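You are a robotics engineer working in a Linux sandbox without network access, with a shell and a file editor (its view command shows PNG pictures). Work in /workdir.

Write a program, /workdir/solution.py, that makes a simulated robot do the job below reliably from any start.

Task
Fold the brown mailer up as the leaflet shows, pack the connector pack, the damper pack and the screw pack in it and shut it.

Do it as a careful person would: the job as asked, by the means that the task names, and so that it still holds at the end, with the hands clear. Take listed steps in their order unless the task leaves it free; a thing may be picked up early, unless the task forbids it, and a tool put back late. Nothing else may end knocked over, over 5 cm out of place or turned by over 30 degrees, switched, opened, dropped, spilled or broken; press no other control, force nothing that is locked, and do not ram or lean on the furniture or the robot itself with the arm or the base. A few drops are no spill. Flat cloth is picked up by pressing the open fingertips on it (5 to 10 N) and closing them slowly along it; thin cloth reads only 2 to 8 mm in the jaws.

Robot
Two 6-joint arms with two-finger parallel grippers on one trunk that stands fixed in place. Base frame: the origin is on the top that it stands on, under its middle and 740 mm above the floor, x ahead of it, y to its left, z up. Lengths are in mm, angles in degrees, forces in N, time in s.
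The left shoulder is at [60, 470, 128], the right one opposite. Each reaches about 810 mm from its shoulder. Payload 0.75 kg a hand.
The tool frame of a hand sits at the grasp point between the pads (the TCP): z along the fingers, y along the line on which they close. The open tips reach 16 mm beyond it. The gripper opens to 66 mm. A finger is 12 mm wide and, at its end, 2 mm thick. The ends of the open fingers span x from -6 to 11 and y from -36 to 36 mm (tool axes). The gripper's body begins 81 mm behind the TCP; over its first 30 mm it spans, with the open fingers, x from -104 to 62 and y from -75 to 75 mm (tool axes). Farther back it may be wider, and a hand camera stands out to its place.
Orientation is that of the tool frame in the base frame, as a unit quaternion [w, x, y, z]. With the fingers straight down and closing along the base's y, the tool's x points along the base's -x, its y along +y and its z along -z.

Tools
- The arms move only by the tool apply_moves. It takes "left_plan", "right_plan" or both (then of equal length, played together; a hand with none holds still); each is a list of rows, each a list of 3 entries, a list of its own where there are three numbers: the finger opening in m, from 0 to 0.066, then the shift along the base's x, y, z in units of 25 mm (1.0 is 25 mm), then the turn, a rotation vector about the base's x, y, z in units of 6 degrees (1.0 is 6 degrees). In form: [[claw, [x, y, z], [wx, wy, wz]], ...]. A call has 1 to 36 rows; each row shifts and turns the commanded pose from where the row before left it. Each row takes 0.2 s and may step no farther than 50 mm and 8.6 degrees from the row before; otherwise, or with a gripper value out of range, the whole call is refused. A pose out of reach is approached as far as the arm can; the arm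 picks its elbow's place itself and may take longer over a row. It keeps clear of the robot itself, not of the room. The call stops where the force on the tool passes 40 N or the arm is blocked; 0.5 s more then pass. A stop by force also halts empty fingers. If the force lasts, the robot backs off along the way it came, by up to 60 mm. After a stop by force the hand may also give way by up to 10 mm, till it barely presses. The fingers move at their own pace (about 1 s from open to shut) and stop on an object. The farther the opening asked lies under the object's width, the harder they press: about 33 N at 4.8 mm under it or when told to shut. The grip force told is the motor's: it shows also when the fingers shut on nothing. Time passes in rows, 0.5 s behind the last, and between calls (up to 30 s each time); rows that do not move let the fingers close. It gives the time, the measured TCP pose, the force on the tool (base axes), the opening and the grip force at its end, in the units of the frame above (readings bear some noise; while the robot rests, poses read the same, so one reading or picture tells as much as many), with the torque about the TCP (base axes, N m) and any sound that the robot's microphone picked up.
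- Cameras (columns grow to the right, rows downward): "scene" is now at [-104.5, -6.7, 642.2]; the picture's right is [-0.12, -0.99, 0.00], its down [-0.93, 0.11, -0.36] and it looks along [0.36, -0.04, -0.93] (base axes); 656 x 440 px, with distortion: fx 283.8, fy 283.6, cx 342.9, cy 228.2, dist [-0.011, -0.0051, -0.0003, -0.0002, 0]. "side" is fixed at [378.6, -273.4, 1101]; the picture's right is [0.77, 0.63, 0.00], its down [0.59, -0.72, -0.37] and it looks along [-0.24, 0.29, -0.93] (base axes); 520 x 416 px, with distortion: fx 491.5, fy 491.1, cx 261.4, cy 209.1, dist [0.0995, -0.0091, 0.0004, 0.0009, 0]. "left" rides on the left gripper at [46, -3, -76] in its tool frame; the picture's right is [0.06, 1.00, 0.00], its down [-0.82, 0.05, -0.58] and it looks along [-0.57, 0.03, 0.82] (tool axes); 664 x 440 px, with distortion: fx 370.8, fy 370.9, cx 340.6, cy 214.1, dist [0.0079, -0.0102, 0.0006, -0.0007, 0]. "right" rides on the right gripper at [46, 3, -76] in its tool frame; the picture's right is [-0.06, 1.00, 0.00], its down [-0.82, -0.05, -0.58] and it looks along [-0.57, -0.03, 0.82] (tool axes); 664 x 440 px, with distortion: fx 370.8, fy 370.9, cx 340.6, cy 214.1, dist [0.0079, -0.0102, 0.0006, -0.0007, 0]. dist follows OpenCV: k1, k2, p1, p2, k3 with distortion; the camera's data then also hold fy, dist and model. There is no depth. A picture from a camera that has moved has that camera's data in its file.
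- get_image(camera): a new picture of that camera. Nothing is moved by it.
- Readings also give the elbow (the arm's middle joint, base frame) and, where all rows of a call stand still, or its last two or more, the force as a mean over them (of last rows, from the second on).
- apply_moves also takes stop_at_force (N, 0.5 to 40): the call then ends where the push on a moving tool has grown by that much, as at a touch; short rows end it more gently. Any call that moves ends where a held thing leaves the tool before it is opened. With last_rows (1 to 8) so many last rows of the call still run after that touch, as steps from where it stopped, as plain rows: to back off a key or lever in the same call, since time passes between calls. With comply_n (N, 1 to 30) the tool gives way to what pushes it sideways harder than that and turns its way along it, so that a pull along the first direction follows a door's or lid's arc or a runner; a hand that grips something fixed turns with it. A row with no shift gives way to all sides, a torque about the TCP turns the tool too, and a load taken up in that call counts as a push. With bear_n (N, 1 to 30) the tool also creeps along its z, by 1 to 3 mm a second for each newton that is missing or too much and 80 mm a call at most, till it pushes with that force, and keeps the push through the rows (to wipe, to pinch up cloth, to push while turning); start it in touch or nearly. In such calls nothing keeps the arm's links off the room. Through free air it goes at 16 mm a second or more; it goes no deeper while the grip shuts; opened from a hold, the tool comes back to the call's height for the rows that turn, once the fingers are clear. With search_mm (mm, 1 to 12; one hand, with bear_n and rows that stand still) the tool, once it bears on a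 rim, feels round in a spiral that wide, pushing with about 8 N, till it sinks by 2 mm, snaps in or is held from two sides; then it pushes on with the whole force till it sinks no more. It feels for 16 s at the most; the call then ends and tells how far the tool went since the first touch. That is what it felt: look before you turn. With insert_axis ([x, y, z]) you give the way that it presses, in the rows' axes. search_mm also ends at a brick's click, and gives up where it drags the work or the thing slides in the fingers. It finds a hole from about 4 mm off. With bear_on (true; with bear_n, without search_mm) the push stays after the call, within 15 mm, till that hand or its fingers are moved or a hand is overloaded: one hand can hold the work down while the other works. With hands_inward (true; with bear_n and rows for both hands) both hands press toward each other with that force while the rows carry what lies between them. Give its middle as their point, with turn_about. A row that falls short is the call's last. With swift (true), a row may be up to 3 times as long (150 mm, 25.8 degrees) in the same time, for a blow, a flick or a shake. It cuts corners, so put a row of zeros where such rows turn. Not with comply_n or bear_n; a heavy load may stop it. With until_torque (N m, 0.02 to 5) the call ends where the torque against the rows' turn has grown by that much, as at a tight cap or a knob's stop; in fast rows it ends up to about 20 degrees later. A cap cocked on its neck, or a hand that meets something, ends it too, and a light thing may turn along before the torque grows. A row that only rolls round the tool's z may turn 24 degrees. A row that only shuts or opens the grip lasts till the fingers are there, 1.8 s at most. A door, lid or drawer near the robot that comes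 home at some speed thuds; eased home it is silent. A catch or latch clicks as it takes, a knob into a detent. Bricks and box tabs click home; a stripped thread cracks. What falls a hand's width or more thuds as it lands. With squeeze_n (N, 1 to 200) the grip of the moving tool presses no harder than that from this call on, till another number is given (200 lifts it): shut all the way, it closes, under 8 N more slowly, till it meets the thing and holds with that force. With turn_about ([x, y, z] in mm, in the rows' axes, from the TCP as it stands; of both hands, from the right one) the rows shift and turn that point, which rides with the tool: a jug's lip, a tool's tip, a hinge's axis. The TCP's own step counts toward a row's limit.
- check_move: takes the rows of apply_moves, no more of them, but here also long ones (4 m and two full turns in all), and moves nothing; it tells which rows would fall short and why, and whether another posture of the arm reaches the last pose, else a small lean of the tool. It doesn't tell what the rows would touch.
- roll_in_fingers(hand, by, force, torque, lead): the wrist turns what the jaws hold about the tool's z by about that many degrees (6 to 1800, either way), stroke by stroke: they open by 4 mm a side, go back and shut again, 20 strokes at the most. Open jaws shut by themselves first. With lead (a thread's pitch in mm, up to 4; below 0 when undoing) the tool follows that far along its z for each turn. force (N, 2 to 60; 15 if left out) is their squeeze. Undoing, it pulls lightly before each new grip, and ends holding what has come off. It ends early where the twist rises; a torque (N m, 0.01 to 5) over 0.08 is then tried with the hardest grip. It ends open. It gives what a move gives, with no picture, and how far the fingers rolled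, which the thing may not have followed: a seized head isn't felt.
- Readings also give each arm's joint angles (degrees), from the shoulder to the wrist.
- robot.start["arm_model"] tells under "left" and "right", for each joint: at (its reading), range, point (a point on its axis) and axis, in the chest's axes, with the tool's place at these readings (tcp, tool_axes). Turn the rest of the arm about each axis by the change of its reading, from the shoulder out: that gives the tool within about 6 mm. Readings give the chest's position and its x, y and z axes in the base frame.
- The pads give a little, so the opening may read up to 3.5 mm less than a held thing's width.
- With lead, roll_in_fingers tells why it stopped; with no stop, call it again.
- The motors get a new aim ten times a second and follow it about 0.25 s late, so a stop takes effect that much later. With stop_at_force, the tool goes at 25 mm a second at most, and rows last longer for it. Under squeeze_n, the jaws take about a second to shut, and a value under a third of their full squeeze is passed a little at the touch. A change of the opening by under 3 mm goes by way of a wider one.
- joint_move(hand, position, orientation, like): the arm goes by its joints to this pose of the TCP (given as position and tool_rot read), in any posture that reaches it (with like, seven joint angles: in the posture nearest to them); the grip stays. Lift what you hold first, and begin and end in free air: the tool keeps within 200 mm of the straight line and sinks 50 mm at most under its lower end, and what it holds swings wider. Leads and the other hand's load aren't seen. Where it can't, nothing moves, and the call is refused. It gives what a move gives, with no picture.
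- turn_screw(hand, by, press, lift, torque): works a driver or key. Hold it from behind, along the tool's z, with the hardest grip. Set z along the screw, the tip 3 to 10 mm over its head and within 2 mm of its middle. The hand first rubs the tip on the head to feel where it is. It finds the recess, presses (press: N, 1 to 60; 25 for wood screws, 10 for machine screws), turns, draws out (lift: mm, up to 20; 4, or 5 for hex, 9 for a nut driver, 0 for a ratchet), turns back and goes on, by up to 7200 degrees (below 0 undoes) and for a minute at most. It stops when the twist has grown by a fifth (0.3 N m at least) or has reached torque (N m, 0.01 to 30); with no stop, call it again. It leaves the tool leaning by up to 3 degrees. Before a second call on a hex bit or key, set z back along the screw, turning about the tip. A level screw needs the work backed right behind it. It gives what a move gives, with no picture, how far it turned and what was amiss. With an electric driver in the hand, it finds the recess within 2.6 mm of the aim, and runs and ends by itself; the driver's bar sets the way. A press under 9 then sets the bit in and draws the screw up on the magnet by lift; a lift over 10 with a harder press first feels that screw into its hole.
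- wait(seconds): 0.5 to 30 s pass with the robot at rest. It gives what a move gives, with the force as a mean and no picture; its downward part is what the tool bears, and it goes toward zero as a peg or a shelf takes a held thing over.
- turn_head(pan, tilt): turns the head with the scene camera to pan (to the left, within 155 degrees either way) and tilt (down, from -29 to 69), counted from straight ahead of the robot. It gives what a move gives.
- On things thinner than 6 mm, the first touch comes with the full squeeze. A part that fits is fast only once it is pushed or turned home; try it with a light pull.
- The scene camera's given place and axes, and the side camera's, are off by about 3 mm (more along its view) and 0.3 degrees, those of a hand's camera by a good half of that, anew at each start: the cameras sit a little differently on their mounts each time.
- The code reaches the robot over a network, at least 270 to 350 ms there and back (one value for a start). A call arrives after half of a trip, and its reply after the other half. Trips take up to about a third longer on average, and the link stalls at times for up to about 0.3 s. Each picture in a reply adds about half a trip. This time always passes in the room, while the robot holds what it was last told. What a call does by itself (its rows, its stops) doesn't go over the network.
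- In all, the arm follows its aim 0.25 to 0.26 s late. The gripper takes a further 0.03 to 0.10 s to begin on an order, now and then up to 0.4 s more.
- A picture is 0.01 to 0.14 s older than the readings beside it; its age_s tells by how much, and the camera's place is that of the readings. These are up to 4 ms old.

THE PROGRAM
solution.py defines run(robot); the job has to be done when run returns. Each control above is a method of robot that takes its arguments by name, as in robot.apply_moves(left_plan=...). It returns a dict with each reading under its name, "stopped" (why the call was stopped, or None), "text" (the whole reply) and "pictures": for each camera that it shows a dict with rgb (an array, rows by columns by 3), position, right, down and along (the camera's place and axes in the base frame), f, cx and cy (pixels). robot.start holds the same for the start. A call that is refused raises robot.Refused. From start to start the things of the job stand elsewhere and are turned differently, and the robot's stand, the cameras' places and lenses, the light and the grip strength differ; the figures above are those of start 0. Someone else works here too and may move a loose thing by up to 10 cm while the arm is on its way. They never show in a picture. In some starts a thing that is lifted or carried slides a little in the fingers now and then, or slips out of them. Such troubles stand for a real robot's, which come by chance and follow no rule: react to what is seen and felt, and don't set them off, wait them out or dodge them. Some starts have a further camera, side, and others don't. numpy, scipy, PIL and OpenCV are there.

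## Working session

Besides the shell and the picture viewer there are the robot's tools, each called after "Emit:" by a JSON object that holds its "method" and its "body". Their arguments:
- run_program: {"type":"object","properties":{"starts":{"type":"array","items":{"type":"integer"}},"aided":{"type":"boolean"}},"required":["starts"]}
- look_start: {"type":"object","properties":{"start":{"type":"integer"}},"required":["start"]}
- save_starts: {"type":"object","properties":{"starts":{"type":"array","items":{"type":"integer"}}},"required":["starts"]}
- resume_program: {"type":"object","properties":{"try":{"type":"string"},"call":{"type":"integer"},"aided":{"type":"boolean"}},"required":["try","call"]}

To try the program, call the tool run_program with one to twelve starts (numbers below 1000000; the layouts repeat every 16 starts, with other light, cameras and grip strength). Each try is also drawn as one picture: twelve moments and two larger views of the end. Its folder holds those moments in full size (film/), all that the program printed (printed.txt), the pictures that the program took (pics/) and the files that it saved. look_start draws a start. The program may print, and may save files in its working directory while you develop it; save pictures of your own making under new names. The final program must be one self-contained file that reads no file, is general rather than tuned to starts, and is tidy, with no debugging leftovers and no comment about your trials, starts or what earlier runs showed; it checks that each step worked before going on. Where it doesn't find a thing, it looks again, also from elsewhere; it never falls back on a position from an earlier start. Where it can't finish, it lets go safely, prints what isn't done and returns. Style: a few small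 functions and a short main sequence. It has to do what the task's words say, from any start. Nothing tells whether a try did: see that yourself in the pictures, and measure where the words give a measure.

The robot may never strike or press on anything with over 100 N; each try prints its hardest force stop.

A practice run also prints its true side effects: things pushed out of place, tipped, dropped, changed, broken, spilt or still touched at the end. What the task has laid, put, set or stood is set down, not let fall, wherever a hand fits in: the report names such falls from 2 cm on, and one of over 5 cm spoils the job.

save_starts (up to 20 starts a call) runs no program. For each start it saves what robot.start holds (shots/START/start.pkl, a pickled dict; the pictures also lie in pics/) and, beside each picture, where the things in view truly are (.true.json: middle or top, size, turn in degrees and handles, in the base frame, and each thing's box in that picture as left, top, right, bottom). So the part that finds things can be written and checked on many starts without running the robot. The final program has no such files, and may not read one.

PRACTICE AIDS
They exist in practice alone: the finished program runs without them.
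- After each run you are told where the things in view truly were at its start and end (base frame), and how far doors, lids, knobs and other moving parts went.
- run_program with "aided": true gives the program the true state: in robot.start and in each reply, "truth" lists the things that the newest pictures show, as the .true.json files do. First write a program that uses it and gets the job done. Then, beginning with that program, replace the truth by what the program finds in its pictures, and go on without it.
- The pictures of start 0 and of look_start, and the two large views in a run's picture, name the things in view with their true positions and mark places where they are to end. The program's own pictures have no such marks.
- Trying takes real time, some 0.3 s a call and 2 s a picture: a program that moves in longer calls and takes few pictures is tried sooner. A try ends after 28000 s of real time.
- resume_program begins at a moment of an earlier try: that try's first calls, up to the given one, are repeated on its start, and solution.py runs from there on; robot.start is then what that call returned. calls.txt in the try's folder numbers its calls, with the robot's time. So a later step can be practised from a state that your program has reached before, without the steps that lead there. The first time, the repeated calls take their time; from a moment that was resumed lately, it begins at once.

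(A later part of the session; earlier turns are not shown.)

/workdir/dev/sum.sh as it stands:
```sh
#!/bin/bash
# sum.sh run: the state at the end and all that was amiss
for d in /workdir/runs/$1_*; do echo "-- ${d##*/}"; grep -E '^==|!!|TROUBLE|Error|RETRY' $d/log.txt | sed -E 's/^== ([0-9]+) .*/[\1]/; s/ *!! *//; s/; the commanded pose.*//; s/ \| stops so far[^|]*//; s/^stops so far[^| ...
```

Emit:
{"method": "run_program", "body": {"starts": [19,20,21,23,24,25], "aided": true}}

```text
start 19: the program ran to its end; ended at 445 s after 241 calls; force stops 0; side effects: none; picture: runs/046_start19/film.png
truly, at the start (base frame, mm): brown mailer middle [179.0, -29.0, 2.0], turned 78.0 degrees; connector pack middle [126.0, 269.0, 28.0], turned 99.0 degrees; brown mailer inside top [175.0, -29.0, 3.0], turned 78.0 degrees; damper pack middle [204.0, 282.0, 23.0], turned 104.0 degrees; screw pack middle [48.0, 256.0, 22.0], turned 94.0 degrees; parts board middle [123.0, 268.0, 6.0], turned 100.0 degrees; brown mailer right inner wall middle [220.0, 166.0, 2.0], turned to 0.0 degrees (shut 90.0, open 0.0); brown mailer right wall top middle [212.0, 132.0, 2.0], turned to 0.0 degrees (shut 90.0, open 0.0); brown mailer left front ear middle [241.0, -166.0, 2.0], turned to -0.0 degrees (shut 90.0, open 0.0); brown mailer right outer wall middle [205.0, 98.0, 2.0], turned to -0.0 degrees (shut 90.0, open 0.0); brown mailer left inner wall middle [138.0, -224.0, 2.0], turned to 0.0 degrees (shut 90.0, open 0.0); brown mailer right front ear middle [291.0, 71.0, 2.0], turned to -0.0 degrees (shut 90.0, open 0.0); brown mailer right back ear middle [116.0, 108.0, 2.0], turned to 0.0 degrees (shut 90.0, open 0.0); brown mailer left wall top middle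 [145.0, -191.0, 2.0], turned to 0.0 degrees (shut 90.0, open 0.0); brown mailer left outer wall middle [152.0, -157.0, 2.0], turned to -0.0 degrees (shut 90.0, open 0.0)
truly, at the end (base frame, mm): brown mailer middle [78.0, -82.0, 2.0], turned 50.0 degrees; connector pack middle [126.0, 269.0, 28.0], turned 99.0 degrees; brown mailer inside top [75.0, -79.0, 3.0], turned 50.0 degrees; damper pack middle [204.0, 282.0, 23.0], turned 104.0 degrees; screw pack middle [48.0, 256.0, 22.0], turned 94.0 degrees; parts board middle [123.0, 268.0, 6.0], turned 100.0 degrees; brown mailer front wall middle [124.0, -121.0, 33.0], turned to 87.6 degrees (shut 90.0, open 0.0); brown mailer left front ear middle [46.0, -214.0, 32.0], turned to -1.1 degrees (shut 90.0, open 0.0); brown mailer right lid wing middle [93.0, 50.0, 121.0], turned to -0.2 degrees (shut 90.0, open 0.0); brown mailer right front ear middle [166.0, -32.0, 33.0], turned to 89.5 degrees (shut 90.0, open 0.0); brown mailer right wall top middle [140.0, -10.0, 65.0], turned to 86.6 degrees (shut 90.0, open 0.0); brown mailer right inner wall middle [137.0, -12.0, 34.0], turned to 92.7 degrees (shut 90.0, open 0.0); brown mailer right outer wall middle [142.0, -7.0, 33.0], turned to 89.6 degrees (shut 90.0, open 0.0); brown mailer right back ear middle [115.0, 12.0, 32.0], turned to 89.5 degrees (shut 90.0, open 0.0); brown mailer left outer wall middle [-6.0, -181.0, 2.0], turned to 0.5 degrees (shut 90.0, open 0.0); brown mailer lid middle [21.0, -34.0, 120.0], turned to -14.3 degrees (shut 90.0, open 0.0)
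truly, parts that move: brown mailer right inner wall turns from 90 (shut) to 0 (open) degrees: 0 at the start, 0 to 110 on the way, 92.7 at the end; brown mailer right wall top turns from 90 (shut) to 0 (open) degrees: 0 at the start, 0 to 98.2 on the way, 86.6 at the end; brown mailer left front ear turns from 90 (shut) to 0 (open) degrees: -0 at the start, -1.4 to 0.5 on the way, -1.1 at the end; brown mailer right outer wall turns from 90 (shut) to 0 (open) degrees: -0 at the start, -0.7 to 90.4 on the way, 89.6 at the end; brown mailer left inner wall turns from 90 (shut) to 0 (open) degrees: 0 at the start, 0 to 0 on the way, -0 at the end; brown mailer right front ear turns from 90 (shut) to 0 (open) degrees: -0 at the start, -1 to 162.6 on the way, 89.5 at the end; brown mailer right back ear turns from 90 (shut) to 0 (open) degrees: 0 at the start, -1.4 to 124.8 on the way, 89.5 at the end; brown mailer left wall top turns from 90 (shut) to 0 (open) degrees: 0 at the start, 0 to 0.1 on the way, 0 at the end
fold_side: the hand found nothing to press on
fold_side: the tabs did not click home
fold_side: the tabs did not click home

start 20: the program ran to its end; ended at 446 s after 244 calls; force stops 0; side effects: none; picture: runs/046_start20/film.png
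truly, at the start (base frame, mm): brown mailer middle [181.0, -98.0, 2.0], turned 110.0 degrees; connector pack middle [136.0, 288.0, 28.0], turned 95.0 degrees; brown mailer inside top [178.0, -99.0, 3.0], turned 110.0 degrees; damper pack middle [215.0, 297.0, 23.0], turned 100.0 degrees; screw pack middle [58.0, 279.0, 22.0], turned 90.0 degrees; brown mailer left inner wall middle [249.0, -285.0, 2.0], turned to 0.0 degrees (shut 90.0, open 0.0); brown mailer left wall top middle [238.0, -253.0, 2.0], turned to 0.0 degrees (shut 90.0, open 0.0); parts board middle [133.0, 288.0, 6.0], turned 96.0 degrees; brown mailer left front ear middle [307.0, -181.0, 2.0], turned to -0.0 degrees (shut 90.0, open 0.0); brown mailer left outer wall middle [226.0, -220.0, 2.0], turned to -0.0 degrees (shut 90.0, open 0.0); brown mailer left back ear middle [139.0, -242.0, 2.0], turned to 0.0 degrees (shut 90.0, open 0.0)
truly, at the end (base frame, mm): brown mailer middle [80.0, -77.0, 2.0], turned 50.0 degrees; connector pack middle [136.0, 288.0, 28.0], turned 95.0 degrees; brown mailer inside top [77.0, -75.0, 3.0], turned 50.0 degrees; damper pack middle [215.0, 297.0, 23.0], turned 100.0 degrees; screw pack middle [58.0, 279.0, 22.0], turned 90.0 degrees; parts board middle [133.0, 288.0, 6.0], turned 96.0 degrees; brown mailer front wall middle [126.0, -116.0, 33.0], turned to 87.4 degrees (shut 90.0, open 0.0); brown mailer right lid wing middle [98.0, 52.0, 121.0], turned to -0.6 degrees (shut 90.0, open 0.0); brown mailer left front ear middle [49.0, -209.0, 32.0], turned to -0.5 degrees (shut 90.0, open 0.0); brown mailer right front ear middle [168.0, -26.0, 33.0], turned to 89.5 degrees (shut 90.0, open 0.0); brown mailer right wall top middle [141.0, -4.0, 64.0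], turned to 92.7 degrees (shut 90.0, open 0.0); brown mailer right inner wall middle [139.0, -7.0, 33.0], turned to 86.6 degrees (shut 90.0, open 0.0); brown mailer right outer wall middle [144.0, -2.0, 33.0], turned to 89.6 degrees (shut 90.0, open 0.0); brown mailer right back ear middle [117.0, 16.0, 31.0], turned to 89.5 degrees (shut 90.0, open 0.0); brown mailer lid middle [27.0, -32.0, 121.0], turned to -12.9 degrees (shut 90.0, open 0.0); brown mailer left outer wall middle [-3.0, -177.0, 2.0], turned to 0.8 degrees (shut 90.0, open 0.0)
truly, parts that move: brown mailer left inner wall turns from 90 (shut) to 0 (open) degrees: 0 at the start, 0 to 0 on the way, -0 at the end; brown mailer left wall top turns from 90 (shut) to 0 (open) degrees: 0 at the start, 0 to 0.1 on the way, 0.1 at the end; brown mailer left front ear turns from 90 (shut) to 0 (open) degrees: -0 at the start, -0.6 to -0 on the way, -0.5 at the end; brown mailer left outer wall turns from 90 (shut) to 0 (open) degrees: -0 at the start, -0 to 1.2 on the way, 0.8 at the end; brown mailer left back ear turns from 90 (shut) to 0 (open) degrees: 0 at the start, -2.3 to 1.3 on the way, -0.9 at the end; brown mailer front wall turns from 90 (shut) to 0 (open) degrees: 0 at the start, 0 to 99 on the way, 87.4 at the end; brown mailer right front ear turns from 90 (shut) to 0 (open) degrees: -0 at the start, -0.5 to 164 on the way, 89.5 at the end; brown mailer back wall turns from 90 (shut) to 0 (open) degrees: -0 at the start, -0.1 to 135.7 on the way, 91.1 at the end
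fold_side: the hand found nothing to press on
fold_side: the hand found nothing to press on
fold_side: the tabs did not click home

start 21: the program ran to its end; ended at 638 s after 347 calls; force stops 0; side effects: none; picture: runs/046_start21/film.png
truly, at the start (base frame, mm): brown mailer middle [152.0, -108.0, 2.0], turned 70.0 degrees; connector pack middle [135.0, 282.0, 28.0], turned 85.0 degrees; brown mailer inside top [148.0, -107.0, 3.0], turned 70.0 degrees; damper pack middle [214.0, 277.0, 23.0], turned 90.0 degrees; screw pack middle [56.0, 288.0, 22.0], turned 80.0 degrees; brown mailer left front ear middle [194.0, -253.0, 2.0], turned to -0.0 degrees (shut 90.0, open 0.0); parts board middle [132.0, 282.0, 6.0], turned 86.0 degrees; brown mailer left inner wall middle [84.0, -295.0, 2.0], turned to 0.0 degrees (shut 90.0, open 0.0); brown mailer left wall top middle [95.0, -263.0, 2.0], turned to 0.0 degrees (shut 90.0, open 0.0); brown mailer front wall middle [237.0, -139.0, 2.0], turned to 0.0 degrees (shut 90.0, open 0.0); brown mailer left outer wall middle [107.0, -230.0, 2.0], turned to -0.0 degrees (shut 90.0, open 0.0)
truly, at the end (base frame, mm): brown mailer middle [117.0, -17.0, 2.0], turned 90.0 degrees; connector pack middle [121.0, -66.0, 19.0], turned 178.0 degrees; brown mailer inside top [113.0, -17.0, 3.0], turned 90.0 degrees; damper pack middle [119.0, -13.0, 14.0], turned 178.0 degrees; screw pack middle [121.0, 36.0, 13.0], turned -180.0 degrees; parts board middle [132.0, 282.0, 6.0], turned 86.0 degrees; brown mailer left front ear middle [152.0, -112.0, 33.0], turned to 89.5 degrees (shut 90.0, open 0.0); brown mailer left wall top middle [117.0, -113.0, 64.0], turned to 92.1 degrees (shut 90.0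, open 0.0); brown mailer left outer wall middle [117.0, -116.0, 33.0], turned to 89.5 degrees (shut 90.0, open 0.0); brown mailer right front ear middle [151.0, 78.0, 33.0], turned to 89.5 degrees (shut 90.0, open 0.0); brown mailer left inner wall middle [117.0, -109.0, 33.0], turned to 87.3 degrees (shut 90.0, open 0.0); brown mailer left lid wing middle [113.0, -105.0, 39.0], turned to 89.0 degrees (shut 90.0, open 0.0); brown mailer right wall top middle [116.0, 78.0, 65.0], turned to 88.4 degrees (shut 90.0, open 0.0); brown mailer right outer wall middle [116.0, 81.0, 33.0], turned to 89.5 degrees (shut 90.0, open 0.0); brown mailer right inner wall middle [116.0, 74.0, 34.0], turned to 91.0 degrees (shut 90.0, open 0.0); brown mailer right lid wing middle [112.0, 70.0, 39.0], turned to 89.0 degrees (shut 90.0, open 0.0)
truly, parts that move: brown mailer left front ear turns from 90 (shut) to 0 (open) degrees: -0 at the start, -1.4 to 162.7 on the way, 89.5 at the end; brown mailer left inner wall turns from 90 (shut) to 0 (open) degrees: 0 at the start, 0 to 110.5 on the way, 87.3 at the end; brown mailer left wall top turns from 90 (shut) to 0 (open) degrees: 0 at the start, 0 to 98.6 on the way, 92.1 at the end; brown mailer front wall turns from 90 (shut) to 0 (open) degrees: 0 at the start, 0 to 98.6 on the way, 86.5 at the end; brown mailer left outer wall turns from 90 (shut) to 0 (open) degrees: -0 at the start, -0.1 to 90.4 on the way, 89.5 at the end; brown mailer right inner wall turns from 90 (shut) to 0 (open) degrees: 0 at the start, 0 to 109.6 on the way, 91 at the end; brown mailer right wall top turns from 90 (shut) to 0 (open) degrees: 0 at the start, 0 to 99.1 on the way, 88.4 at the end; brown mailer right front ear turns from 90 (shut) to 0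 (open) degrees: -0 at the start, -0.9 to 163 on the way, 89.5 at the end
pack: the pack is not found from near

start 23: the program ran to its end; ended at 451 s after 235 calls; force stops 0; side effects: none; picture: runs/046_start23/film.png
truly, at the start (base frame, mm): brown mailer middle [183.0, -49.0, 2.0], turned 97.0 degrees; connector pack middle [130.0, 287.0, 28.0], turned 86.0 degrees; brown mailer inside top [179.0, -49.0, 3.0], turned 97.0 degrees; damper pack middle [209.0, 284.0, 23.0], turned 91.0 degrees; screw pack middle [51.0, 291.0, 22.0], turned 81.0 degrees; brown mailer front wall middle [272.0, -38.0, 2.0], turned to 0.0 degrees (shut 90.0, open 0.0); brown mailer right front ear middle [257.0, 82.0, 2.0], turned to -0.0 degrees (shut 90.0, open 0.0); brown mailer right outer wall middle [167.0, 80.0, 2.0], turned to -0.0 degrees (shut 90.0, open 0.0); brown mailer left front ear middle [286.0, -158.0, 2.0], turned to -0.0 degrees (shut 90.0, open 0.0); brown mailer right wall top middle [163.0, 115.0, 2.0], turned to 0.0 degrees (shut 90.0, open 0.0); brown mailer right inner wall middle [159.0, 149.0, 2.0], turned to 0.0 degrees (shut 90.0, open 0.0); brown mailer back wall middle [93.0, -60.0, 2.0], turned to -0.0 degrees (shut 90.0, open 0.0); brown mailer left outer wall middle [198.0, -178.0, 2.0], turned to -0.0 degrees (shut 90.0, open 0.0); brown mailer right back ear middle [80.0, 61.0, 2.0], turned to 0.0 degrees (shut 90.0, open 0.0); brown mailer left wall top middle [203.0, -212.0, 2.0], turned to 0.0 degrees (shut 90.0, open 0.0); brown mailer left back ear middle [109.0, -180.0, 2.0], turned to 0.0 degrees (shut 90.0, open 0.0)
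truly, at the end (base frame, mm): brown mailer middle [75.0, -82.0, 2.0], turned 50.0 degrees; connector pack middle [130.0, 287.0, 28.0], turned 86.0 degrees; brown mailer inside top [72.0, -80.0, 3.0], turned 50.0 degrees; damper pack middle [209.0, 284.0, 23.0], turned 91.0 degrees; screw pack middle [51.0, 291.0, 22.0], turned 81.0 degrees; parts board middle [127.0, 287.0, 6.0], turned 87.0 degrees; brown mailer front wall middle [122.0, -121.0, 33.0], turned to 87.2 degrees (shut 90.0, open 0.0); brown mailer left front ear middle [45.0, -214.0, 32.0], turned to -0.9 degrees (shut 90.0, open 0.0); brown mailer right lid wing middle [92.0, 47.0, 121.0], turned to -0.4 degrees (shut 90.0, open 0.0); brown mailer right front ear middle [163.0, -31.0, 33.0], turned to 89.5 degrees (shut 90.0, open 0.0); brown mailer right wall top middle [136.0, -9.0, 64.0], turned to 92.8 degrees (shut 90.0, open 0.0); brown mailer right inner wall middle [134.0, -12.0, 33.0], turned to 86.6 degrees (shut 90.0, open 0.0); brown mailer right outer wall middle [138.0, -7.0, 33.0], turned to 89.6 degrees (shut 90.0, open 0.0); brown mailer right back ear middle [112.0, 11.0, 31.0], turned to 89.5 degrees (shut 90.0, open 0.0); brown mailer lid middle [22.0, -38.0, 121.0], turned to -13.1 degrees (shut 90.0, open 0.0); brown mailer left outer wall middle [-8.0, -182.0, 2.0], turned to 0.6 degrees (shut 90.0, open 0.0)
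truly, parts that move: brown mailer front wall turns from 90 (shut) to 0 (open) degrees: 0 at the start, 0 to 97.9 on the way, 87.2 at the end; brown mailer right front ear turns from 90 (shut) to 0 (open) degrees: -0 at the start, -1 to 162.2 on the way, 89.5 at the end; brown mailer right outer wall turns from 90 (shut) to 0 (open) degrees: -0 at the start, -0.7 to 90.4 on the way, 89.6 at the end; brown mailer left front ear turns from 90 (shut) to 0 (open) degrees: -0 at the start, -1.2 to -0 on the way, -0.9 at the end; brown mailer right wall top turns from 90 (shut) to 0 (open) degrees: 0 at the start, 0 to 96.8 on the way, 92.8 at the end; brown mailer right inner wall turns from 90 (shut) to 0 (open) degrees: 0 at the start, 0 to 109.5 on the way, 86.6 at the end; brown mailer back wall turns from 90 (shut) to 0 (open) degrees: -0 at the start, -0.1 to 136.8 on the way, 91.1 at the end; brown mailer left outer wall turns from 90 (shut) to 0 (open) degrees: -0 at the start, -0 to 1.2 on the way, 0.6 at the end
fold_side: the hand found nothing to press on
fold_side: the tabs did not click home
fold_side: the tabs did not click home

start 24: the program ran to its end; ended at 641 s after 345 calls; force stops 0; side effects: none; picture: runs/046_start24/film.png
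truly, at the start (base frame, mm): brown mailer middle [175.0, -41.0, 2.0], turned 113.0 degrees; connector pack middle [123.0, 302.0, 28.0], turned 83.0 degrees; brown mailer inside top [172.0, -42.0, 3.0], turned 113.0 degrees; damper pack middle [201.0, 294.0, 23.0], turned 88.0 degrees; screw pack middle [44.0, 310.0, 22.0], turned 78.0 degrees; parts board middle [120.0, 303.0, 6.0], turned 84.0 degrees; brown mailer left inner wall middle [254.0, -224.0, 2.0], turned to 0.0 degrees (shut 90.0, open 0.0); brown mailer right front ear middle [210.0, 106.0, 2.0], turned to -0.0 degrees (shut 90.0, open 0.0); brown mailer left wall top middle [240.0, -192.0, 2.0], turned to 0.0 degrees (shut 90.0, open 0.0); brown mailer right inner wall middle [97.0, 142.0, 2.0], turned to 0.0 degrees (shut 90.0, open 0.0); brown mailer right wall top middle [111.0, 111.0, 2.0], turned to 0.0 degrees (shut 90.0, open 0.0); brown mailer right outer wall middle [124.0, 79.0, 2.0], turned to -0.0 degrees (shut 90.0, open 0.0); brown mailer left outer wall middle [226.0, -160.0, 2.0], turned to -0.0 degrees (shut 90.0, open 0.0); brown mailer left front ear middle [305.0, -117.0, 2.0], turned to -0.0 degrees (shut 90.0, open 0.0); brown mailer front wall middle [258.0, -5.0, 2.0], turned to 0.0 degrees (shut 90.0, open 0.0); brown mailer left back ear middle [141.0, -187.0, 2.0], turned to 0.0 degrees (shut 90.0, open 0.0)
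truly, at the end (base frame, mm): brown mailer middle [116.0, -15.0, 2.0], turned 89.0 degrees; connector pack middle [112.0, -63.0, 19.0], turned 176.0 degrees; brown mailer inside top [112.0, -15.0, 3.0], turned 89.0 degrees; damper pack middle [114.0, -18.0, 14.0], turned 175.0 degrees; screw pack middle [117.0, 36.0, 13.0], turned 177.0 degrees; parts board middle [120.0, 303.0, 6.0], turned 84.0 degrees; brown mailer left front ear middle [148.0, -111.0, 33.0], turned to 89.5 degrees (shut 90.0, open 0.0); brown mailer left wall top middle [113.0, -110.0, 64.0], turned to 92.3 degrees (shut 90.0, open 0.0); brown mailer right front ear middle [153.0, 79.0, 33.0], turned to 89.5 degrees (shut 90.0, open 0.0); brown mailer right wall top middle [118.0, 80.0, 64.0], turned to 91.9 degrees (shut 90.0, open 0.0); brown mailer left outer wall middle [113.0, -113.0, 33.0], turned to 89.5 degrees (shut 90.0, open 0.0); brown mailer left inner wall middle [114.0, -106.0, 33.0], turned to 87.1 degrees (shut 90.0, open 0.0); brown mailer left lid wing middle [107.0, -102.0, 39.0], turned to 89.0 degrees (shut 90.0, open 0.0); brown mailer right outer wall middle [118.0, 84.0, 33.0], turned to 89.5 degrees (shut 90.0, open 0.0); brown mailer right inner wall middle [118.0, 77.0, 33.0], turned to 87.5 degrees (shut 90.0, open 0.0); brown mailer right lid wing middle [112.0, 73.0, 39.0], turned to 89.0 degrees (shut 90.0, open 0.0)
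truly, parts that move: brown mailer left inner wall turns from 90 (shut) to 0 (open) degrees: 0 at the start, 0 to 110.8 on the way, 87.1 at the end; brown mailer right front ear turns from 90 (shut) to 0 (open) degrees: -0 at the start, -1 to 165.2 on the way, 89.5 at the end; brown mailer left wall top turns from 90 (shut) to 0 (open) degrees: 0 at the start, 0 to 96.9 on the way, 92.3 at the end; brown mailer right inner wall turns from 90 (shut) to 0 (open) degrees: 0 at the start, 0 to 110.8 on the way, 87.5 at the end; brown mailer right wall top turns from 90 (shut) to 0 (open) degrees: 0 at the start, 0 to 93.9 on the way, 91.9 at the end; brown mailer right outer wall turns from 90 (shut) to 0 (open) degrees: -0 at the start, -0.7 to 90.4 on the way, 89.5 at the end; brown mailer left outer wall turns from 90 (shut) to 0 (open) degrees: -0 at the start, -0 to 90.4 on the way, 89.5 at the end; brown mailer left front ear turns from 90 (shut) to 0 (open) degrees: -0 at the start, -1.1 to 162.3 on the way, 89.5 at the end
fold_side: the tabs did not click home

start 25: the program ran to its end; ended at 428 s after 232 calls; force stops 0; side effects: none; picture: runs/046_start25/film.png
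truly, at the start (base frame, mm): brown mailer middle [175.0, -96.0, 2.0], turned 64.0 degrees; connector pack middle [141.0, 306.0, 28.0], turned 81.0 degrees; brown mailer inside top [171.0, -94.0, 3.0], turned 64.0 degrees; damper pack middle [219.0, 295.0, 23.0], turned 86.0 degrees; screw pack middle [63.0, 317.0, 22.0], turned 76.0 degrees; brown mailer left front ear middle [202.0, -244.0, 2.0], turned to -0.0 degrees (shut 90.0, open 0.0); parts board middle [138.0, 306.0, 6.0], turned 82.0 degrees; brown mailer front wall middle [256.0, -136.0, 2.0], turned to 0.0 degrees (shut 90.0, open 0.0); brown mailer left inner wall middle [87.0, -275.0, 2.0], turned to 0.0 degrees (shut 90.0, open 0.0); brown mailer left wall top middle [102.0, -244.0, 2.0], turned to 0.0 degrees (shut 90.0, open 0.0); brown mailer left outer wall middle [118.0, -213.0, 2.0], turned to -0.0 degrees (shut 90.0, open 0.0)
truly, at the end (base frame, mm): brown mailer middle [82.0, -78.0, 2.0], turned 51.0 degrees; connector pack middle [141.0, 306.0, 28.0], turned 81.0 degrees; brown mailer inside top [79.0, -76.0, 3.0], turned 51.0 degrees; damper pack middle [219.0, 295.0, 23.0], turned 86.0 degrees; screw pack middle [63.0, 317.0, 22.0], turned 76.0 degrees; parts board middle [138.0, 306.0, 6.0], turned 82.0 degrees; brown mailer front wall middle [128.0, -116.0, 33.0], turned to 88.8 degrees (shut 90.0, open 0.0); brown mailer left front ear middle [52.0, -210.0, 32.0], turned to -1.1 degrees (shut 90.0, open 0.0); brown mailer right lid wing middle [94.0, 54.0, 121.0], turned to 0.2 degrees (shut 90.0, open 0.0); brown mailer right front ear middle [168.0, -25.0, 32.0], turned to 89.5 degrees (shut 90.0, open 0.0); brown mailer right wall top middle [142.0, -4.0, 64.0], turned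 to 92.8 degrees (shut 90.0, open 0.0); brown mailer right inner wall middle [139.0, -7.0, 33.0], turned to 86.5 degrees (shut 90.0, open 0.0); brown mailer right outer wall middle [144.0, -1.0, 33.0], turned to 89.6 degrees (shut 90.0, open 0.0); brown mailer right back ear middle [116.0, 17.0, 32.0], turned to 89.5 degrees (shut 90.0, open 0.0); brown mailer left outer wall middle [0.0, -179.0, 2.0], turned to 0.6 degrees (shut 90.0, open 0.0); brown mailer lid middle [25.0, -32.0, 120.0], turned to -13.2 degrees (shut 90.0, open 0.0)
truly, parts that move: brown mailer left front ear turns from 90 (shut) to 0 (open) degrees: -0 at the start, -1.3 to -0 on the way, -1.1 at the end; brown mailer front wall turns from 90 (shut) to 0 (open) degrees: 0 at the start, 0 to 97.8 on the way, 88.8 at the end; brown mailer left inner wall turns from 90 (shut) to 0 (open) degrees: 0 at the start, 0 to 0 on the way, -0 at the end; brown mailer left wall top turns from 90 (shut) to 0 (open) degrees: 0 at the start, 0 to 0 on the way, -0 at the end; brown mailer left outer wall turns from 90 (shut) to 0 (open) degrees: -0 at the start, -0 to 1.2 on the way, 0.6 at the end; brown mailer right inner wall turns from 90 (shut) to 0 (open) degrees: 0 at the start, 0 to 110.3 on the way, 86.5 at the end; brown mailer right wall top turns from 90 (shut) to 0 (open) degrees: 0 at the start, 0 to 93.9 on the way, 92.8 at the end; brown mailer right front ear turns from 90 (shut) to 0 (open) degrees: -0 at the start, -1.2 to 164.7 on the way, 89.5 at the end
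fold_side: the hand found nothing to press on
fold_side: the tabs did not click home
fold_side: the tabs did not click home
```

```bash
cd /workdir/dev; ./sum.sh 046 200 | sed 's/stopped in row [0-9]* (\([a-z]*\) hand): the held thing left the tool/(slid \1)/g; s/heard: click, click/click/g'
```

```text
-- 046_start19
[0] [1] [2] [3] (slid left) click RETRY the hand found nothing to press on RETRY the tabs did not click home RETRY the tabs did not click home TROUBLE gave up == end call 241 Lbe=90 Lfe=90 Liw=93 Low=90 Lwt=87 bw=90 fw=88 lid=-14 box=78,-82,2/-40/0 
-- 046_start20
[0] [1] [2] [3] joints {-1: array([ 60.3, -12.4, 150.7, -51. ,  12.7, 114.7])} click RETRY the hand found nothing to press on RETRY the hand found nothing to press on RETRY the tabs did not click home TROUBLE gave up == end call 244 Lbe=90 Lfe=90 Liw=87 Low=90 Lwt=93 bw=91 fw=87 lid=-13 box=80,-77,2/-40/0 
-- 046_start21
[0] [1] joints {1: array([-68.1,  40.6,  79.7,  -5. ,  13. ,   6.8])} joints {1: array([-68.1,  40.8,  79.7,  -5. ,  12.7,   6.9])} joints {1: array([-68.1,  41. ,  79.8,  -5.1,  12.5,   6.9])} joints {1: array([-68.1,  41.3,  79.8,  -5.1,  12.2,   7. ])} joints {1: array([-68.1,  41.3,  79.8,  -5.1,  12.2,   7. ])} joints {1: array([-68.1,  41.3,  79.8,  -5.1,  12.2,   7. ])} [2] [3] (slid left) click [4] click [5] [6] RETRY the pack is not found from near [7] joints {1: array([-93.8, -28.5, 132.3,   0.7,  83. ,   7.6])} [8] [9] joints {1: array([-89.3, -18.7, 137.2,  -3.7,  12.5,  15.6])} == end call 347 Lbe=90 Lfe=90 Liw=91 Llw=89 Low=90 Lwt=88 Rbe=90 Rfe=90 Riw=87 Rlw=89 Row=90 Rwt=92 bw=88 fw=86 lid=94 tf=85 box=117,-17,2/0/0 
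-- 046_start23
[0] [1] [2] [3] click RETRY the hand found nothing to press on RETRY the tabs did not click home RETRY the tabs did not click home TROUBLE gave up == end call 235 Lbe=90 Lfe=90 Liw=87 Low=90 Lwt=93 bw=91 fw=87 lid=-13 box=75,-82,2/-40/0 
-- 046_start24
[0] [1] [2] [3] (slid left) click [4] (slid right) (slid right) RETRY the tabs did not click home click [5] joints {1: array([-72.3, -30.9, 130.4,   3.9,  88.7,  23.8])} [6] [7] joints {1: array([-96. , -32.9, 134.7,   0.7,  88.3,   5.4])} joints {1: array([-96. , -31.2, 139.6,   0.7,  81.3,   5.3])} joints {1: array([-96.1, -29. , 143.9,   0.7,  74.8,   5.1])} [8] [9] joints {1: array([-78.2, -28.7, 137.5,   2.7,  25.1,  13.8])} == end call 345 Lbe=90 Lfe=90 Liw=88 Llw=89 Low=90 Lwt=92 Rbe=90 Rfe=90 Riw=87 Rlw=89 Row=90 Rwt=92 bw=86 fw=87 lid=96 tf=83 box=116,-15,2/-1/0 
-- 046_start25
[0] [1] [2] [3] (slid left) click RETRY the hand found nothing to press on RETRY the tabs did not click home RETRY the tabs did not click home TROUBLE gave up == end call 232 Lbe=90 Lfe=90 Liw=86 Low=90 Lwt=93 bw=89 fw=89 lid=-13 box=82,-78,2/-39/0 
```

```bash
cd /workdir/runs; for s in 19 20 23 25; do echo "-- $s"; awk '/  box \[/{f=1} f{print} /RETRY/{exit}' 046_start$s/log.txt | cut -c1-130; done
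```

```text
-- 19
  box [ 78.9 -80.2 -40. ]
240 l(6 84 15) e(-1 -2 3) r1 F(2 -2 2) g32 | Liw=60 Low=90 Lwt=98 bw=86 tabL(68.1 5.2)
   !! stopped in row 3 (left hand): the held thing left the tool; the commanded pose is now the measured one
242 l(5 87 18) e(-3 -8 3) r1 F(1 -1 0) g25 | Liw=82 Lwt=83 box=81,-78,2/-41/0 tabL(75.5 5.1)
243 l(5 87 17) e(-2 -7 2) r1 F(-2 -1 1) g22 | Lwt=85 box=82,-78,2/-41/0 tabL(76.6 4.5)
245 l(5 90 19) e(-1 -4 1) r0 F(0 -1 -3) g15 | Liw=101 Lwt=72 box=83,-78,2/-41/0 tabL(84.5 4.3)
251 l(4 94 19) e(0 -1 1) r0 F(-1 -1 0) g9 | Liw=110 Lwt=70 fw=87 box=83,-79,2/-42/0 tabL(91.8 4.0)
253 l(4 93 17) e(0 -2 9) r1 F(-4 4 17) g8 | Liw=102 Lwt=78 tabL(92.0 3.1)
255 l(3 94 6) e(-2 -1 -2) r0 F(-1 1 1) g11 |  tabL(91.8 3.0)
257 l(3 96 5) e(-1 1 -3) r0 F(0 1 0) g26 | Liw=100 tabL(90.7 3.0)
258 l(3 97 77) e(-1 2 -5) r1 F(0 0 -3) g26 | 
   !! heard: click, click
260 l(-2 88 67) e(-1 -1 5) r0 F(-3 2 14) g0 | Liw=93 Lwt=87 tabL(91.7 2.0)
262 l(-1 88 67) e(-1 -1 7) r1 F(-4 2 17) g0 | Liw=89 Lwt=92 tabL(91.8 1.4)
262 l(-1 88 67) e(-1 -1 9) r1 F(-4 2 17) g0 | 
264 l(-2 87 65) e(-1 -2 9) r1 F(-2 3 14) g0 | Liw=87 tabL(91.5 1.3)
265 l(-1 87 65) e(-1 -2 11) r1 F(-3 1 18) g0 | Lwt=94 tabL(91.7 1.2)
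266 l(-2 85 57) e(-1 -5 5) r1 F(1 -2 6) g0 |  tabL(90.7 1.4)
267 l(-2 83 53) e(-2 -6 7) r1 F(1 -3 8) g0 | 
268 l(-2 82 50) e(-1 -8 8) r2 F(2 -4 11) g0 | 
269 l(-2 81 48) e(-1 -9 10) r2 F(0 -5 11) g0 | 
RETRY the hand found nothing to press on
-- 20
  box [ 83.4 -80.4 -40.3]
232 l(14 85 19) e(2 -1 7) r1 F(1 -1 3) g32 | Liw=55 Lwt=99 tabL(63.5 7.0)
234 l(13 88 19) e(-1 -7 4) r1 F(2 -5 1) g24 | Liw=68 Lwt=94 bw=88 box=82,-76,2/-40/0 tabL(72.4 4.6)
236 l(13 92 22) e(-1 -3 4) r0 F(-1 0 -3) g16 | Liw=97 Lwt=75 tabL(82.5 4.4)
242 l(13 96 22) e(1 1 4) r0 F(-2 2 -2) g9 | Liw=110 Lwt=70 box=83,-76,2/-41/0 tabL(91.8 4.0)
   !! heard: click, click
244 l(14 96 21) e(2 1 13) r0 F(-6 5 17) g8 | Liw=101 Lwt=80 tabL(91.8 2.9)
246 l(13 96 10) e(1 1 2) r0 F(0 0 2) g12 | Liw=99 tabL(90.7 2.9)
248 l(13 96 9) e(1 1 1) r0 F(0 -1 2) g25 |  tabL(90.6 3.0)
249 l(12 97 79) e(0 2 -3) r1 F(1 0 -2) g25 | 
251 l(7 90 63) e(-1 0 1) r0 F(1 -1 1) g0 | 
252 l(6 89 61) e(-1 -1 4) r0 F(0 -1 3) g0 | 
253 l(7 87 57) e(0 -3 5) r1 F(0 0 5) g0 | 
254 l(7 86 54) e(0 -4 7) r1 F(2 -3 9) g0 | 
256 l(7 85 52) e(-1 -5 9) r1 F(2 -2 7) g0 | 
256 l(6 83 48) e(-1 -7 10) r2 F(0 -4 10) g0 | 
258 l(6 82 45) e(-1 -8 12) r2 F(2 -4 11) g0 | 
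259 l(5 80 41) e(-2 -10 11) r2 F(1 -5 8) g0 | Liw=97 Lwt=82 tabL(90.7 2.7)
260 l(5 78 36) e(-2 -12 11) r2 F(2 -6 9) g0 | 
RETRY the hand found nothing to press on
-- 23
  box [ 81.9 -83.2 -40.4]
241 l(12 90 17) e(1 2 6) r0 F(-1 -1 2) g32 | Liw=60 Lwt=97 bw=86 tabL(66.5 6.1)
242 l(13 92 20) e(-3 -6 5) r1 F(-1 -2 -4) g23 | Liw=77 Lwt=88 bw=88 box=78,-80,3/-40/1 tabL(75.0 4.5)
244 l(12 97 20) e(-1 -1 2) r0 F(-1 0 -4) g15 | Liw=99 Lwt=73 box=79,-81,2/-41/0 tabL(83.5 4.4)
246 l(13 99 21) e(0 1 3) r0 F(-4 2 -4) g8 | Liw=110 Lwt=71 fw=87 box=79,-80,2/-41/0 tabL(91.9 3.9)
248 l(13 99 20) e(1 2 12) r1 F(-7 5 17) g8 | box=80,-81,2/-41/0
249 l(12 99 10) e(1 2 2) r0 F(1 -1 1) g12 | Liw=103 Lwt=76 bw=86 tabL(90.7 3.4)
251 l(12 100 8) e(0 2 0) r0 F(0 0 1) g25 |  tabL(90.7 3.3)
253 l(13 98 79) e(1 1 -3) r1 F(-1 0 -1) g25 | box=80,-80,2/-41/0 tabL(90.6 3.3)
255 l(8 92 63) e(0 0 1) r0 F(0 0 1) g0 |  tabL(90.7 3.3)
   !! heard: click, click
256 l(8 91 60) e(0 0 3) r1 F(2 -1 3) g0 | Liw=99 Lwt=81 tabL(90.6 2.9)
257 l(8 90 57) e(0 -2 5) r1 F(2 -2 6) g0 | 
258 l(7 89 54) e(0 -3 7) r1 F(1 -2 7) g0 | 
260 l(7 87 51) e(0 -5 9) r1 F(0 -2 9) g0 |  tabL(90.7 2.9)
261 l(7 86 48) e(0 -6 10) r2 F(0 -5 9) g0 | 
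262 l(7 85 45) e(0 -7 12) r2 F(0 -3 12) g0 |  tabL(90.8 2.8)
263 l(6 82 40) e(-2 -10 11) r2 F(2 -6 9) g0 | Liw=97 tabL(90.7 2.7)
264 l(5 80 37) e(-2 -12 11) r2 F(2 -7 9) g0 | 
RETRY the hand found nothing to press on
-- 25
  box [ 84.6 -78.2 -40. ]
225 l(14 84 17) e(3 -1 6) r1 F(2 -2 4) g32 | Liw=67 Lwt=88 bw=84 tabL(64.9 7.7)
226 l(11 89 18) e(-1 -6 3) r1 F(1 -4 0) g22 | Liw=80 Lwt=86 box=86,-76,2/-39/0 tabL(75.9 4.5)
   !! stopped in row 3 (left hand): the held thing left the tool; the commanded pose is now the measured one
228 l(12 93 20) e(0 -2 2) r0 F(1 0 0) g13 | Liw=107 Lwt=70 box=86,-75,2/-39/0 tabL(87.7 4.3)
229 l(11 94 17) e(-1 -1 -1) r0 F(2 -3 1) g14 | box=86,-76,2/-39/0
231 l(11 95 17) e(-1 0 -1) r0 F(2 -1 2) g9 | Liw=110 tabL(91.8 4.0)
233 l(11 95 17) e(-1 0 9) r0 F(-5 3 18) g9 |  tabL(91.9 4.0)
236 l(10 94 17) e(-1 0 9) r0 F(-3 1 -1) g11 | Liw=108 box=86,-75,2/-40/0 tabL(90.7 4.0)
238 l(11 94 17) e(0 -1 9) r1 F(-1 0 0) g26 | 
240 l(11 95 77) e(0 0 -5) r1 F(1 -1 -2) g26 | 
   !! heard: click, click
242 l(5 89 62) e(-1 -1 0) r0 F(1 0 1) g0 | Liw=98 Lwt=81 tabL(90.7 2.8)
243 l(5 87 60) e(-1 -2 3) r1 F(0 -1 5) g0 | 
244 l(5 86 56) e(-1 -4 4) r1 F(1 -2 6) g0 | 
245 l(5 85 54) e(-1 -5 7) r1 F(1 -3 8) g0 | 
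246 l(5 83 50) e(-1 -7 8) r2 F(1 -3 11) g0 | 
247 l(5 81 47) e(-1 -8 9) r2 F(1 -3 11) g0 |  tabL(90.6 2.8)
248 l(4 79 44) e(-2 -10 9) r2 F(2 -6 9) g0 |  tabL(90.7 2.8)
249 l(3 78 40) e(-3 -12 10) r2 F(2 -6 10) g0 | 
250 l(2 76 37) e(-4 -13 10) r2 F(2 -7 11) g0 | 
RETRY the hand found nothing to press on
```

```bash
cd /workdir/runs; sed -n '/== 4 /,/== 5 /p' 046_start24/log.txt | tail -n +27 | cut -c1-150; sed -n '/== 6 /,/== 7 /p' 046_start21/log.txt | grep -E "pack|RETRY" | cut -c1-130
```

```text
313 l(63 58 34) e(1 -2 6) r1 F(0 2 9) g2 | box=282,-63,2/24/0
  see 20 [286.  -59.6  24.5] err [4.  3.4 0.5] bw 87(85) lid -15(-13) q 0.91 0.74
318 r(30 -202 -8) e(-2 0 -6) r1 F(3 -1 -3) g0 | Riw=2 Row=4 Rwt=2
322 r(16 -92 103) e(-2 -3 -3) r1 F(1 -1 -2) g0 | Rbe=90 Rfe=90 Riw=6 Row=90 Rwt=6 box=281,-63,2/23/0 tabL(90.6 1.5)
326 r(18 -84 12) e(0 1 1) r0 F(1 1 2) g32 | Riw=61 Rwt=97 tabR(68.1 5.3)
   !! stopped in row 3 (right hand): the held thing left the tool; the commanded pose is now the measured one
328 r(17 -89 14) e(-1 7 -1) r1 F(1 1 1) g22 | Riw=88 Rwt=79 box=281,-64,2/23/0 tabR(78.2 4.8)
329 r(16 -88 14) e(-1 8 -1) r1 F(5 6 0) g22 | Riw=84 Rwt=83 box=281,-64,2/24/0 tabR(77.2 4.5)
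   !! stopped in row 3 (right hand): the held thing left the tool; the commanded pose is now the measured one
330 r(16 -93 16) e(-2 4 -2) r0 F(-1 0 0) g17 | Riw=106 Rwt=70 box=280,-64,2/24/0 tabR(87.4 4.3)
331 r(16 -93 15) e(-1 3 -3) r0 F(1 2 -3) g14 | box=281,-64,2/24/0
338 r(17 -94 16) e(-1 1 -2) r0 F(1 0 1) g9 | Riw=111 box=281,-65,2/24/0 tabR(91.8 4.1)
339 r(17 -94 16) e(-1 2 8) r1 F(-4 -1 20) g8 | box=281,-64,2/24/0 tabR(91.9 4.0)
341 r(16 -93 7) e(-2 2 -1) r1 F(0 2 3) g11 | Riw=109 box=281,-65,2/24/0 tabR(90.3 4.1)
343 r(16 -96 5) e(-2 -1 -3) r0 F(2 1 1) g26 | Riw=103 tabR(85.2 4.4)
344 r(17 -94 78) e(0 1 -4) r0 F(1 0 -2) g26 |  tabR(85.6 4.3)
346 r(12 -85 66) e(-1 5 4) r1 F(-2 2 13) g0 | Rfe=85 Riw=69 Row=54 Rwt=50
348 r(12 -84 66) e(-1 6 7) r1 F(-2 2 15) g0 | Rbe=92
348 r(12 -84 66) e(-1 6 9) r1 F(-4 1 18) g0 | Riw=71 Rwt=48
350 r(12 -84 66) e(0 6 11) r1 F(-4 0 21) g0 | Riw=73 Row=56 Rwt=46 tabL(90.7 1.4)
352 r(-60 -186 168) e(2 0 -2) r0 F(2 0 0) g66 | Riw=66
RETRY the tabs did not click home
353 l(62 59 32) e(-1 0 -2) r0 F(-1 -1 -1) g20 | 
355 l(65 86 81) e(-1 3 -5) r1 F(0 -3 -1) g20 | 
356 l(65 83 146) e(0 -1 -4) r1 F(1 -2 -1) g20 | 
360 l(151 289 168) e(1 0 -2) r0 F(2 -1 1) g66 | Rbe=84 Row=52
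361 r(-60 -186 167) e(0 0 0) r0 F(0 0 1) g66 | 
363 r(-77 -204 218) e(0 1 -2) r0 F(1 0 -2) g66 | 
364 r(-77 -204 218) e(0 1 -2) r0 F(0 1 -1) g66 | 
365 r(-59 -188 165) e(2 -2 -5) r0 F(-1 0 1) g66 | 
  see 21 [285.4 -61.3  24.5] err [4.4 3.7 0.5] fw 90(88) bw 87(86) Row 53(52) Riw 107(66) q 0.93 0.89 0.66
372 l(64 87 84) e(-3 4 1) r0 F(0 3 -1) g40 | 
375 l(63 60 37) e(-3 0 5) r1 F(-1 3 1) g2 | box=280,-65,2/24/0
377 l(63 59 37) e(-3 0 5) r1 F(0 2 0) g2 | 
378 l(63 60 38) e(-3 0 0) r0 F(1 -1 -2) g2 | 
380 l(63 59 38) e(-2 -1 0) r0 F(0 -5 1) g2 | box=281,-63,2/24/0
380 l(63 59 37) e(-2 -1 2) r0 F(0 -1 3) g2 | box=282,-63,2/24/0
381 l(64 59 37) e(-1 -2 5) r1 F(-1 1 9) g2 | box=282,-64,2/24/0
  see 22 [286.7 -61.3  24.6] err [4.7 2.7 0.6] bw 86(86) lid -15(-13) q 0.90 0.71
386 r(32 -202 -3) e(-1 0 -1) r1 F(2 -1 -3) g0 | 
389 r(16 -99 54) e(-1 -6 -2) r1 F(1 -2 -2) g0 | Rbe=90 Rfe=90 Row=90 box=282,-65,2/24/0
394 r(15 -86 14) e(0 0 2) r0 F(0 0 2) g32 | Riw=89 Row=88 Rwt=70 box=283,-64,2/24/0 tabR(70.2 8.6)
396 r(14 -94 15) e(-2 3 0) r0 F(-1 1 -2) g22 | Riw=100 Rwt=73 tabL(90.6 1.5) tabR(83.9 4.3)
397 r(14 -92 17) e(-2 4 -1) r1 F(0 0 -4) g14 | Riw=105 Row=90 Rwt=70 box=283,-65,2/24/1 tabR(86.4 4.3)
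404 r(13 -94 19) e(-1 1 1) r0 F(-1 0 -3) g9 | Riw=111 box=284,-66,3/25/1 tabL(90.7 1.5) tabR(91.8 4.1)
405 r(13 -94 16) e(0 1 8) r1 F(-3 -1 15) g9 | box=284,-65,2/25/0 tabR(91.9 4.0)
407 r(13 -94 16) e(0 2 8) r1 F(0 0 -1) g11 | Riw=107 Rwt=72 tabR(90.8 3.9)
409 r(13 -94 16) e(0 2 8) r1 F(0 0 0) g26 |  tabR(90.6 3.8)
411 r(10 -97 81) e(-3 -1 -1) r0 F(0 1 -2) g26 | 
   !! heard: click, click
413 r(6 -91 66) e(-2 0 4) r0 F(-3 0 9) g0 | Riw=99 Rwt=81 tabR(90.7 2.8)
414 r(6 -90 65) e(-2 0 8) r1 F(-3 -1 17) g0 | Riw=88 Rwt=92 tabR(91.8 1.4)
415 r(6 -90 65) e(-2 0 9) r1 F(-6 -3 20) g0 | Riw=86 Rwt=94 tabR(91.9 1.2)
417 r(-67 -185 171) e(0 -1 1) r0 F(2 0 0) g66 | 
418 l(63 60 37) e(0 -1 0) r1 F(0 -2 -1) g2 | box=284,-64,2/25/0
420 l(63 58 37) e(2 -3 0) r1 F(-1 -3 1) g2 | box=190,8,2/35/0 tabR(90.6 1.3)
420 l(63 58 36) e(2 -2 3) r1 F(1 0 10) g2 | box=190,9,2/35/0
424 l(236 145 169) e(2 2 -1) r0 F(1 -1 -1) g66 |  tabR(90.7 1.4)
== 5 put the connector pack in call 229 Lbe=90 Lfe=90 Liw=87 Low=90 Lwt=93 Rbe=90 Rfe=90 Riw=86 Row=90 Rwt=93 bw=86 fw=87 lid=-13 box=190,9,2/35/0
== 6 put the damper pack in call 218 Lbe=90 Lfe=90 Liw=91 Low=90 Lwt=89 Rbe=90 Rfe=90 Riw=87 Row=90 Rwt=93 bw=88 fw=87 lid=-12 box
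  pack 5 damper scene true 214,276,23/90/0 fit 2.3 floor 1 err -4 3 0
  pack 6 damper left true 214,276,23/90/0 fit 4.6 floor 12 err -10 -0 0
  pack 7 damper left true 214,276,23/90/0 None
  pack 8 damper scene true 214,276,23/90/0 fit 2.3 floor 1 err -4 3 0
  pack 9 damper left true 214,276,23/90/0 fit 3.7 floor 1 err -10 -8 0
  pack 10 damper left true 214,276,23/90/0 fit 6.2 floor 12 err -10 -1 0
  pack 11 damper left true 214,276,23/90/0 None
  pack 12 damper scene true 214,276,23/90/0 fit 2.3 floor 1 err -4 3 0
  pack 13 damper left true 214,276,23/90/0 fit 7.5 floor 12 err -10 -2 1
  pack 14 damper left true 214,276,23/90/0 None
  pack 15 damper scene true 214,276,23/90/0 fit 1.8 floor 12 err -10 -2 0
  pack 16 damper left true 214,276,23/90/0 fit 4.4 floor 12 err -10 -1 0
RETRY the pack is not found from near
  pack 17 damper scene true 214,276,23/90/0 fit 2.5 floor 12 err -10 -2 0
  pack 18 damper left true 214,276,23/90/0 fit 3.5 floor 12 err -10 -1 0
  pack 19 damper left true 214,276,23/90/0 fit 6.4 floor 12 err -10 -1 0
  pack 20 damper left true 192,15,14/-144/0 fit 5.9 floor 1 err -11 1 -0
== 7 put the screw pack in call 275 Lbe=90 Lfe=90 Liw=91 Low=90 Lwt=89 Rbe=90 Rfe=90 Riw=87 Row=90 Rwt=93 bw=88 fw=87 lid=-12 box=
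```

```bash
cd /workdir/runs; grep -E "  pack " 035_start0/log.txt 035_start15/log.txt 037_start15/log.txt | cut -c1-120 | awk '{print $1,$3,$4,$5,$7}' | uniq -f4 ; cat ../dev/pk.py
```

```text
035_start0/log.txt: 1 connector scene 107,291,28/103/0
035_start15/log.txt: 1 connector scene 207,286,28/98/0
037_start15/log.txt: 4 connector left 113,-62,19/180/0
037_start15/log.txt: 5 damper scene 285,298,23/103/0
037_start15/log.txt: 9 damper left 112,-5,14/-180/0
037_start15/log.txt: 10 screw scene 129,273,22/93/0
037_start15/log.txt: 13 screw left 114,41,13/179/0
"""pk.py files: pack finder on logged views"""
import sys, os, json, glob, time; files = [os.path.abspath(f) for f in sys.argv[1:]]; os.chdir('/workdir/dev')
exec(''.join(open(n + '.py').read() for n in ('lib', 'dbg', 'vis')))
def note_pack(v, n, f, *a): global F; F = f
ims = []
for f in files:
    d = pickle.load(open(f, 'rb')); v = View(d['picture']); v.camera = unpack(d['camera']); t = d['true']; scene = v.camera.at[2] > 500
    b = find_pack(v, d['name'], *((140, 200, 300) if scene else (*t['centre'][:2], 90)))
    print(f.split('runs/')[1][:-4], d['name'][0], 'z%.0f' % v.camera.at[2], b and '%d fit %.1f (%.0f %.0f %.0f)' % (b.at[2], min(F)[0], *(b.at[:2] - t['centre'][:2]), (b.yaw - t['yaw'] + 90) % 180 - 90))
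    if not b or os.environ.get('ALL'): ims.append(cv2.resize(np.uint8(v.picture['rgb'])[..., ::-1], (400, 265), interpolation=cv2.INTER_AREA))
if ims: ims = ims[:9]; ims += [0 * ims[0]] * (-len(ims) % 3); cv2.imwrite('/workdir/m0.png', np.vstack([np.hstack(ims[i:i + 3]) for i in range(0, len(ims), 3)]))
```

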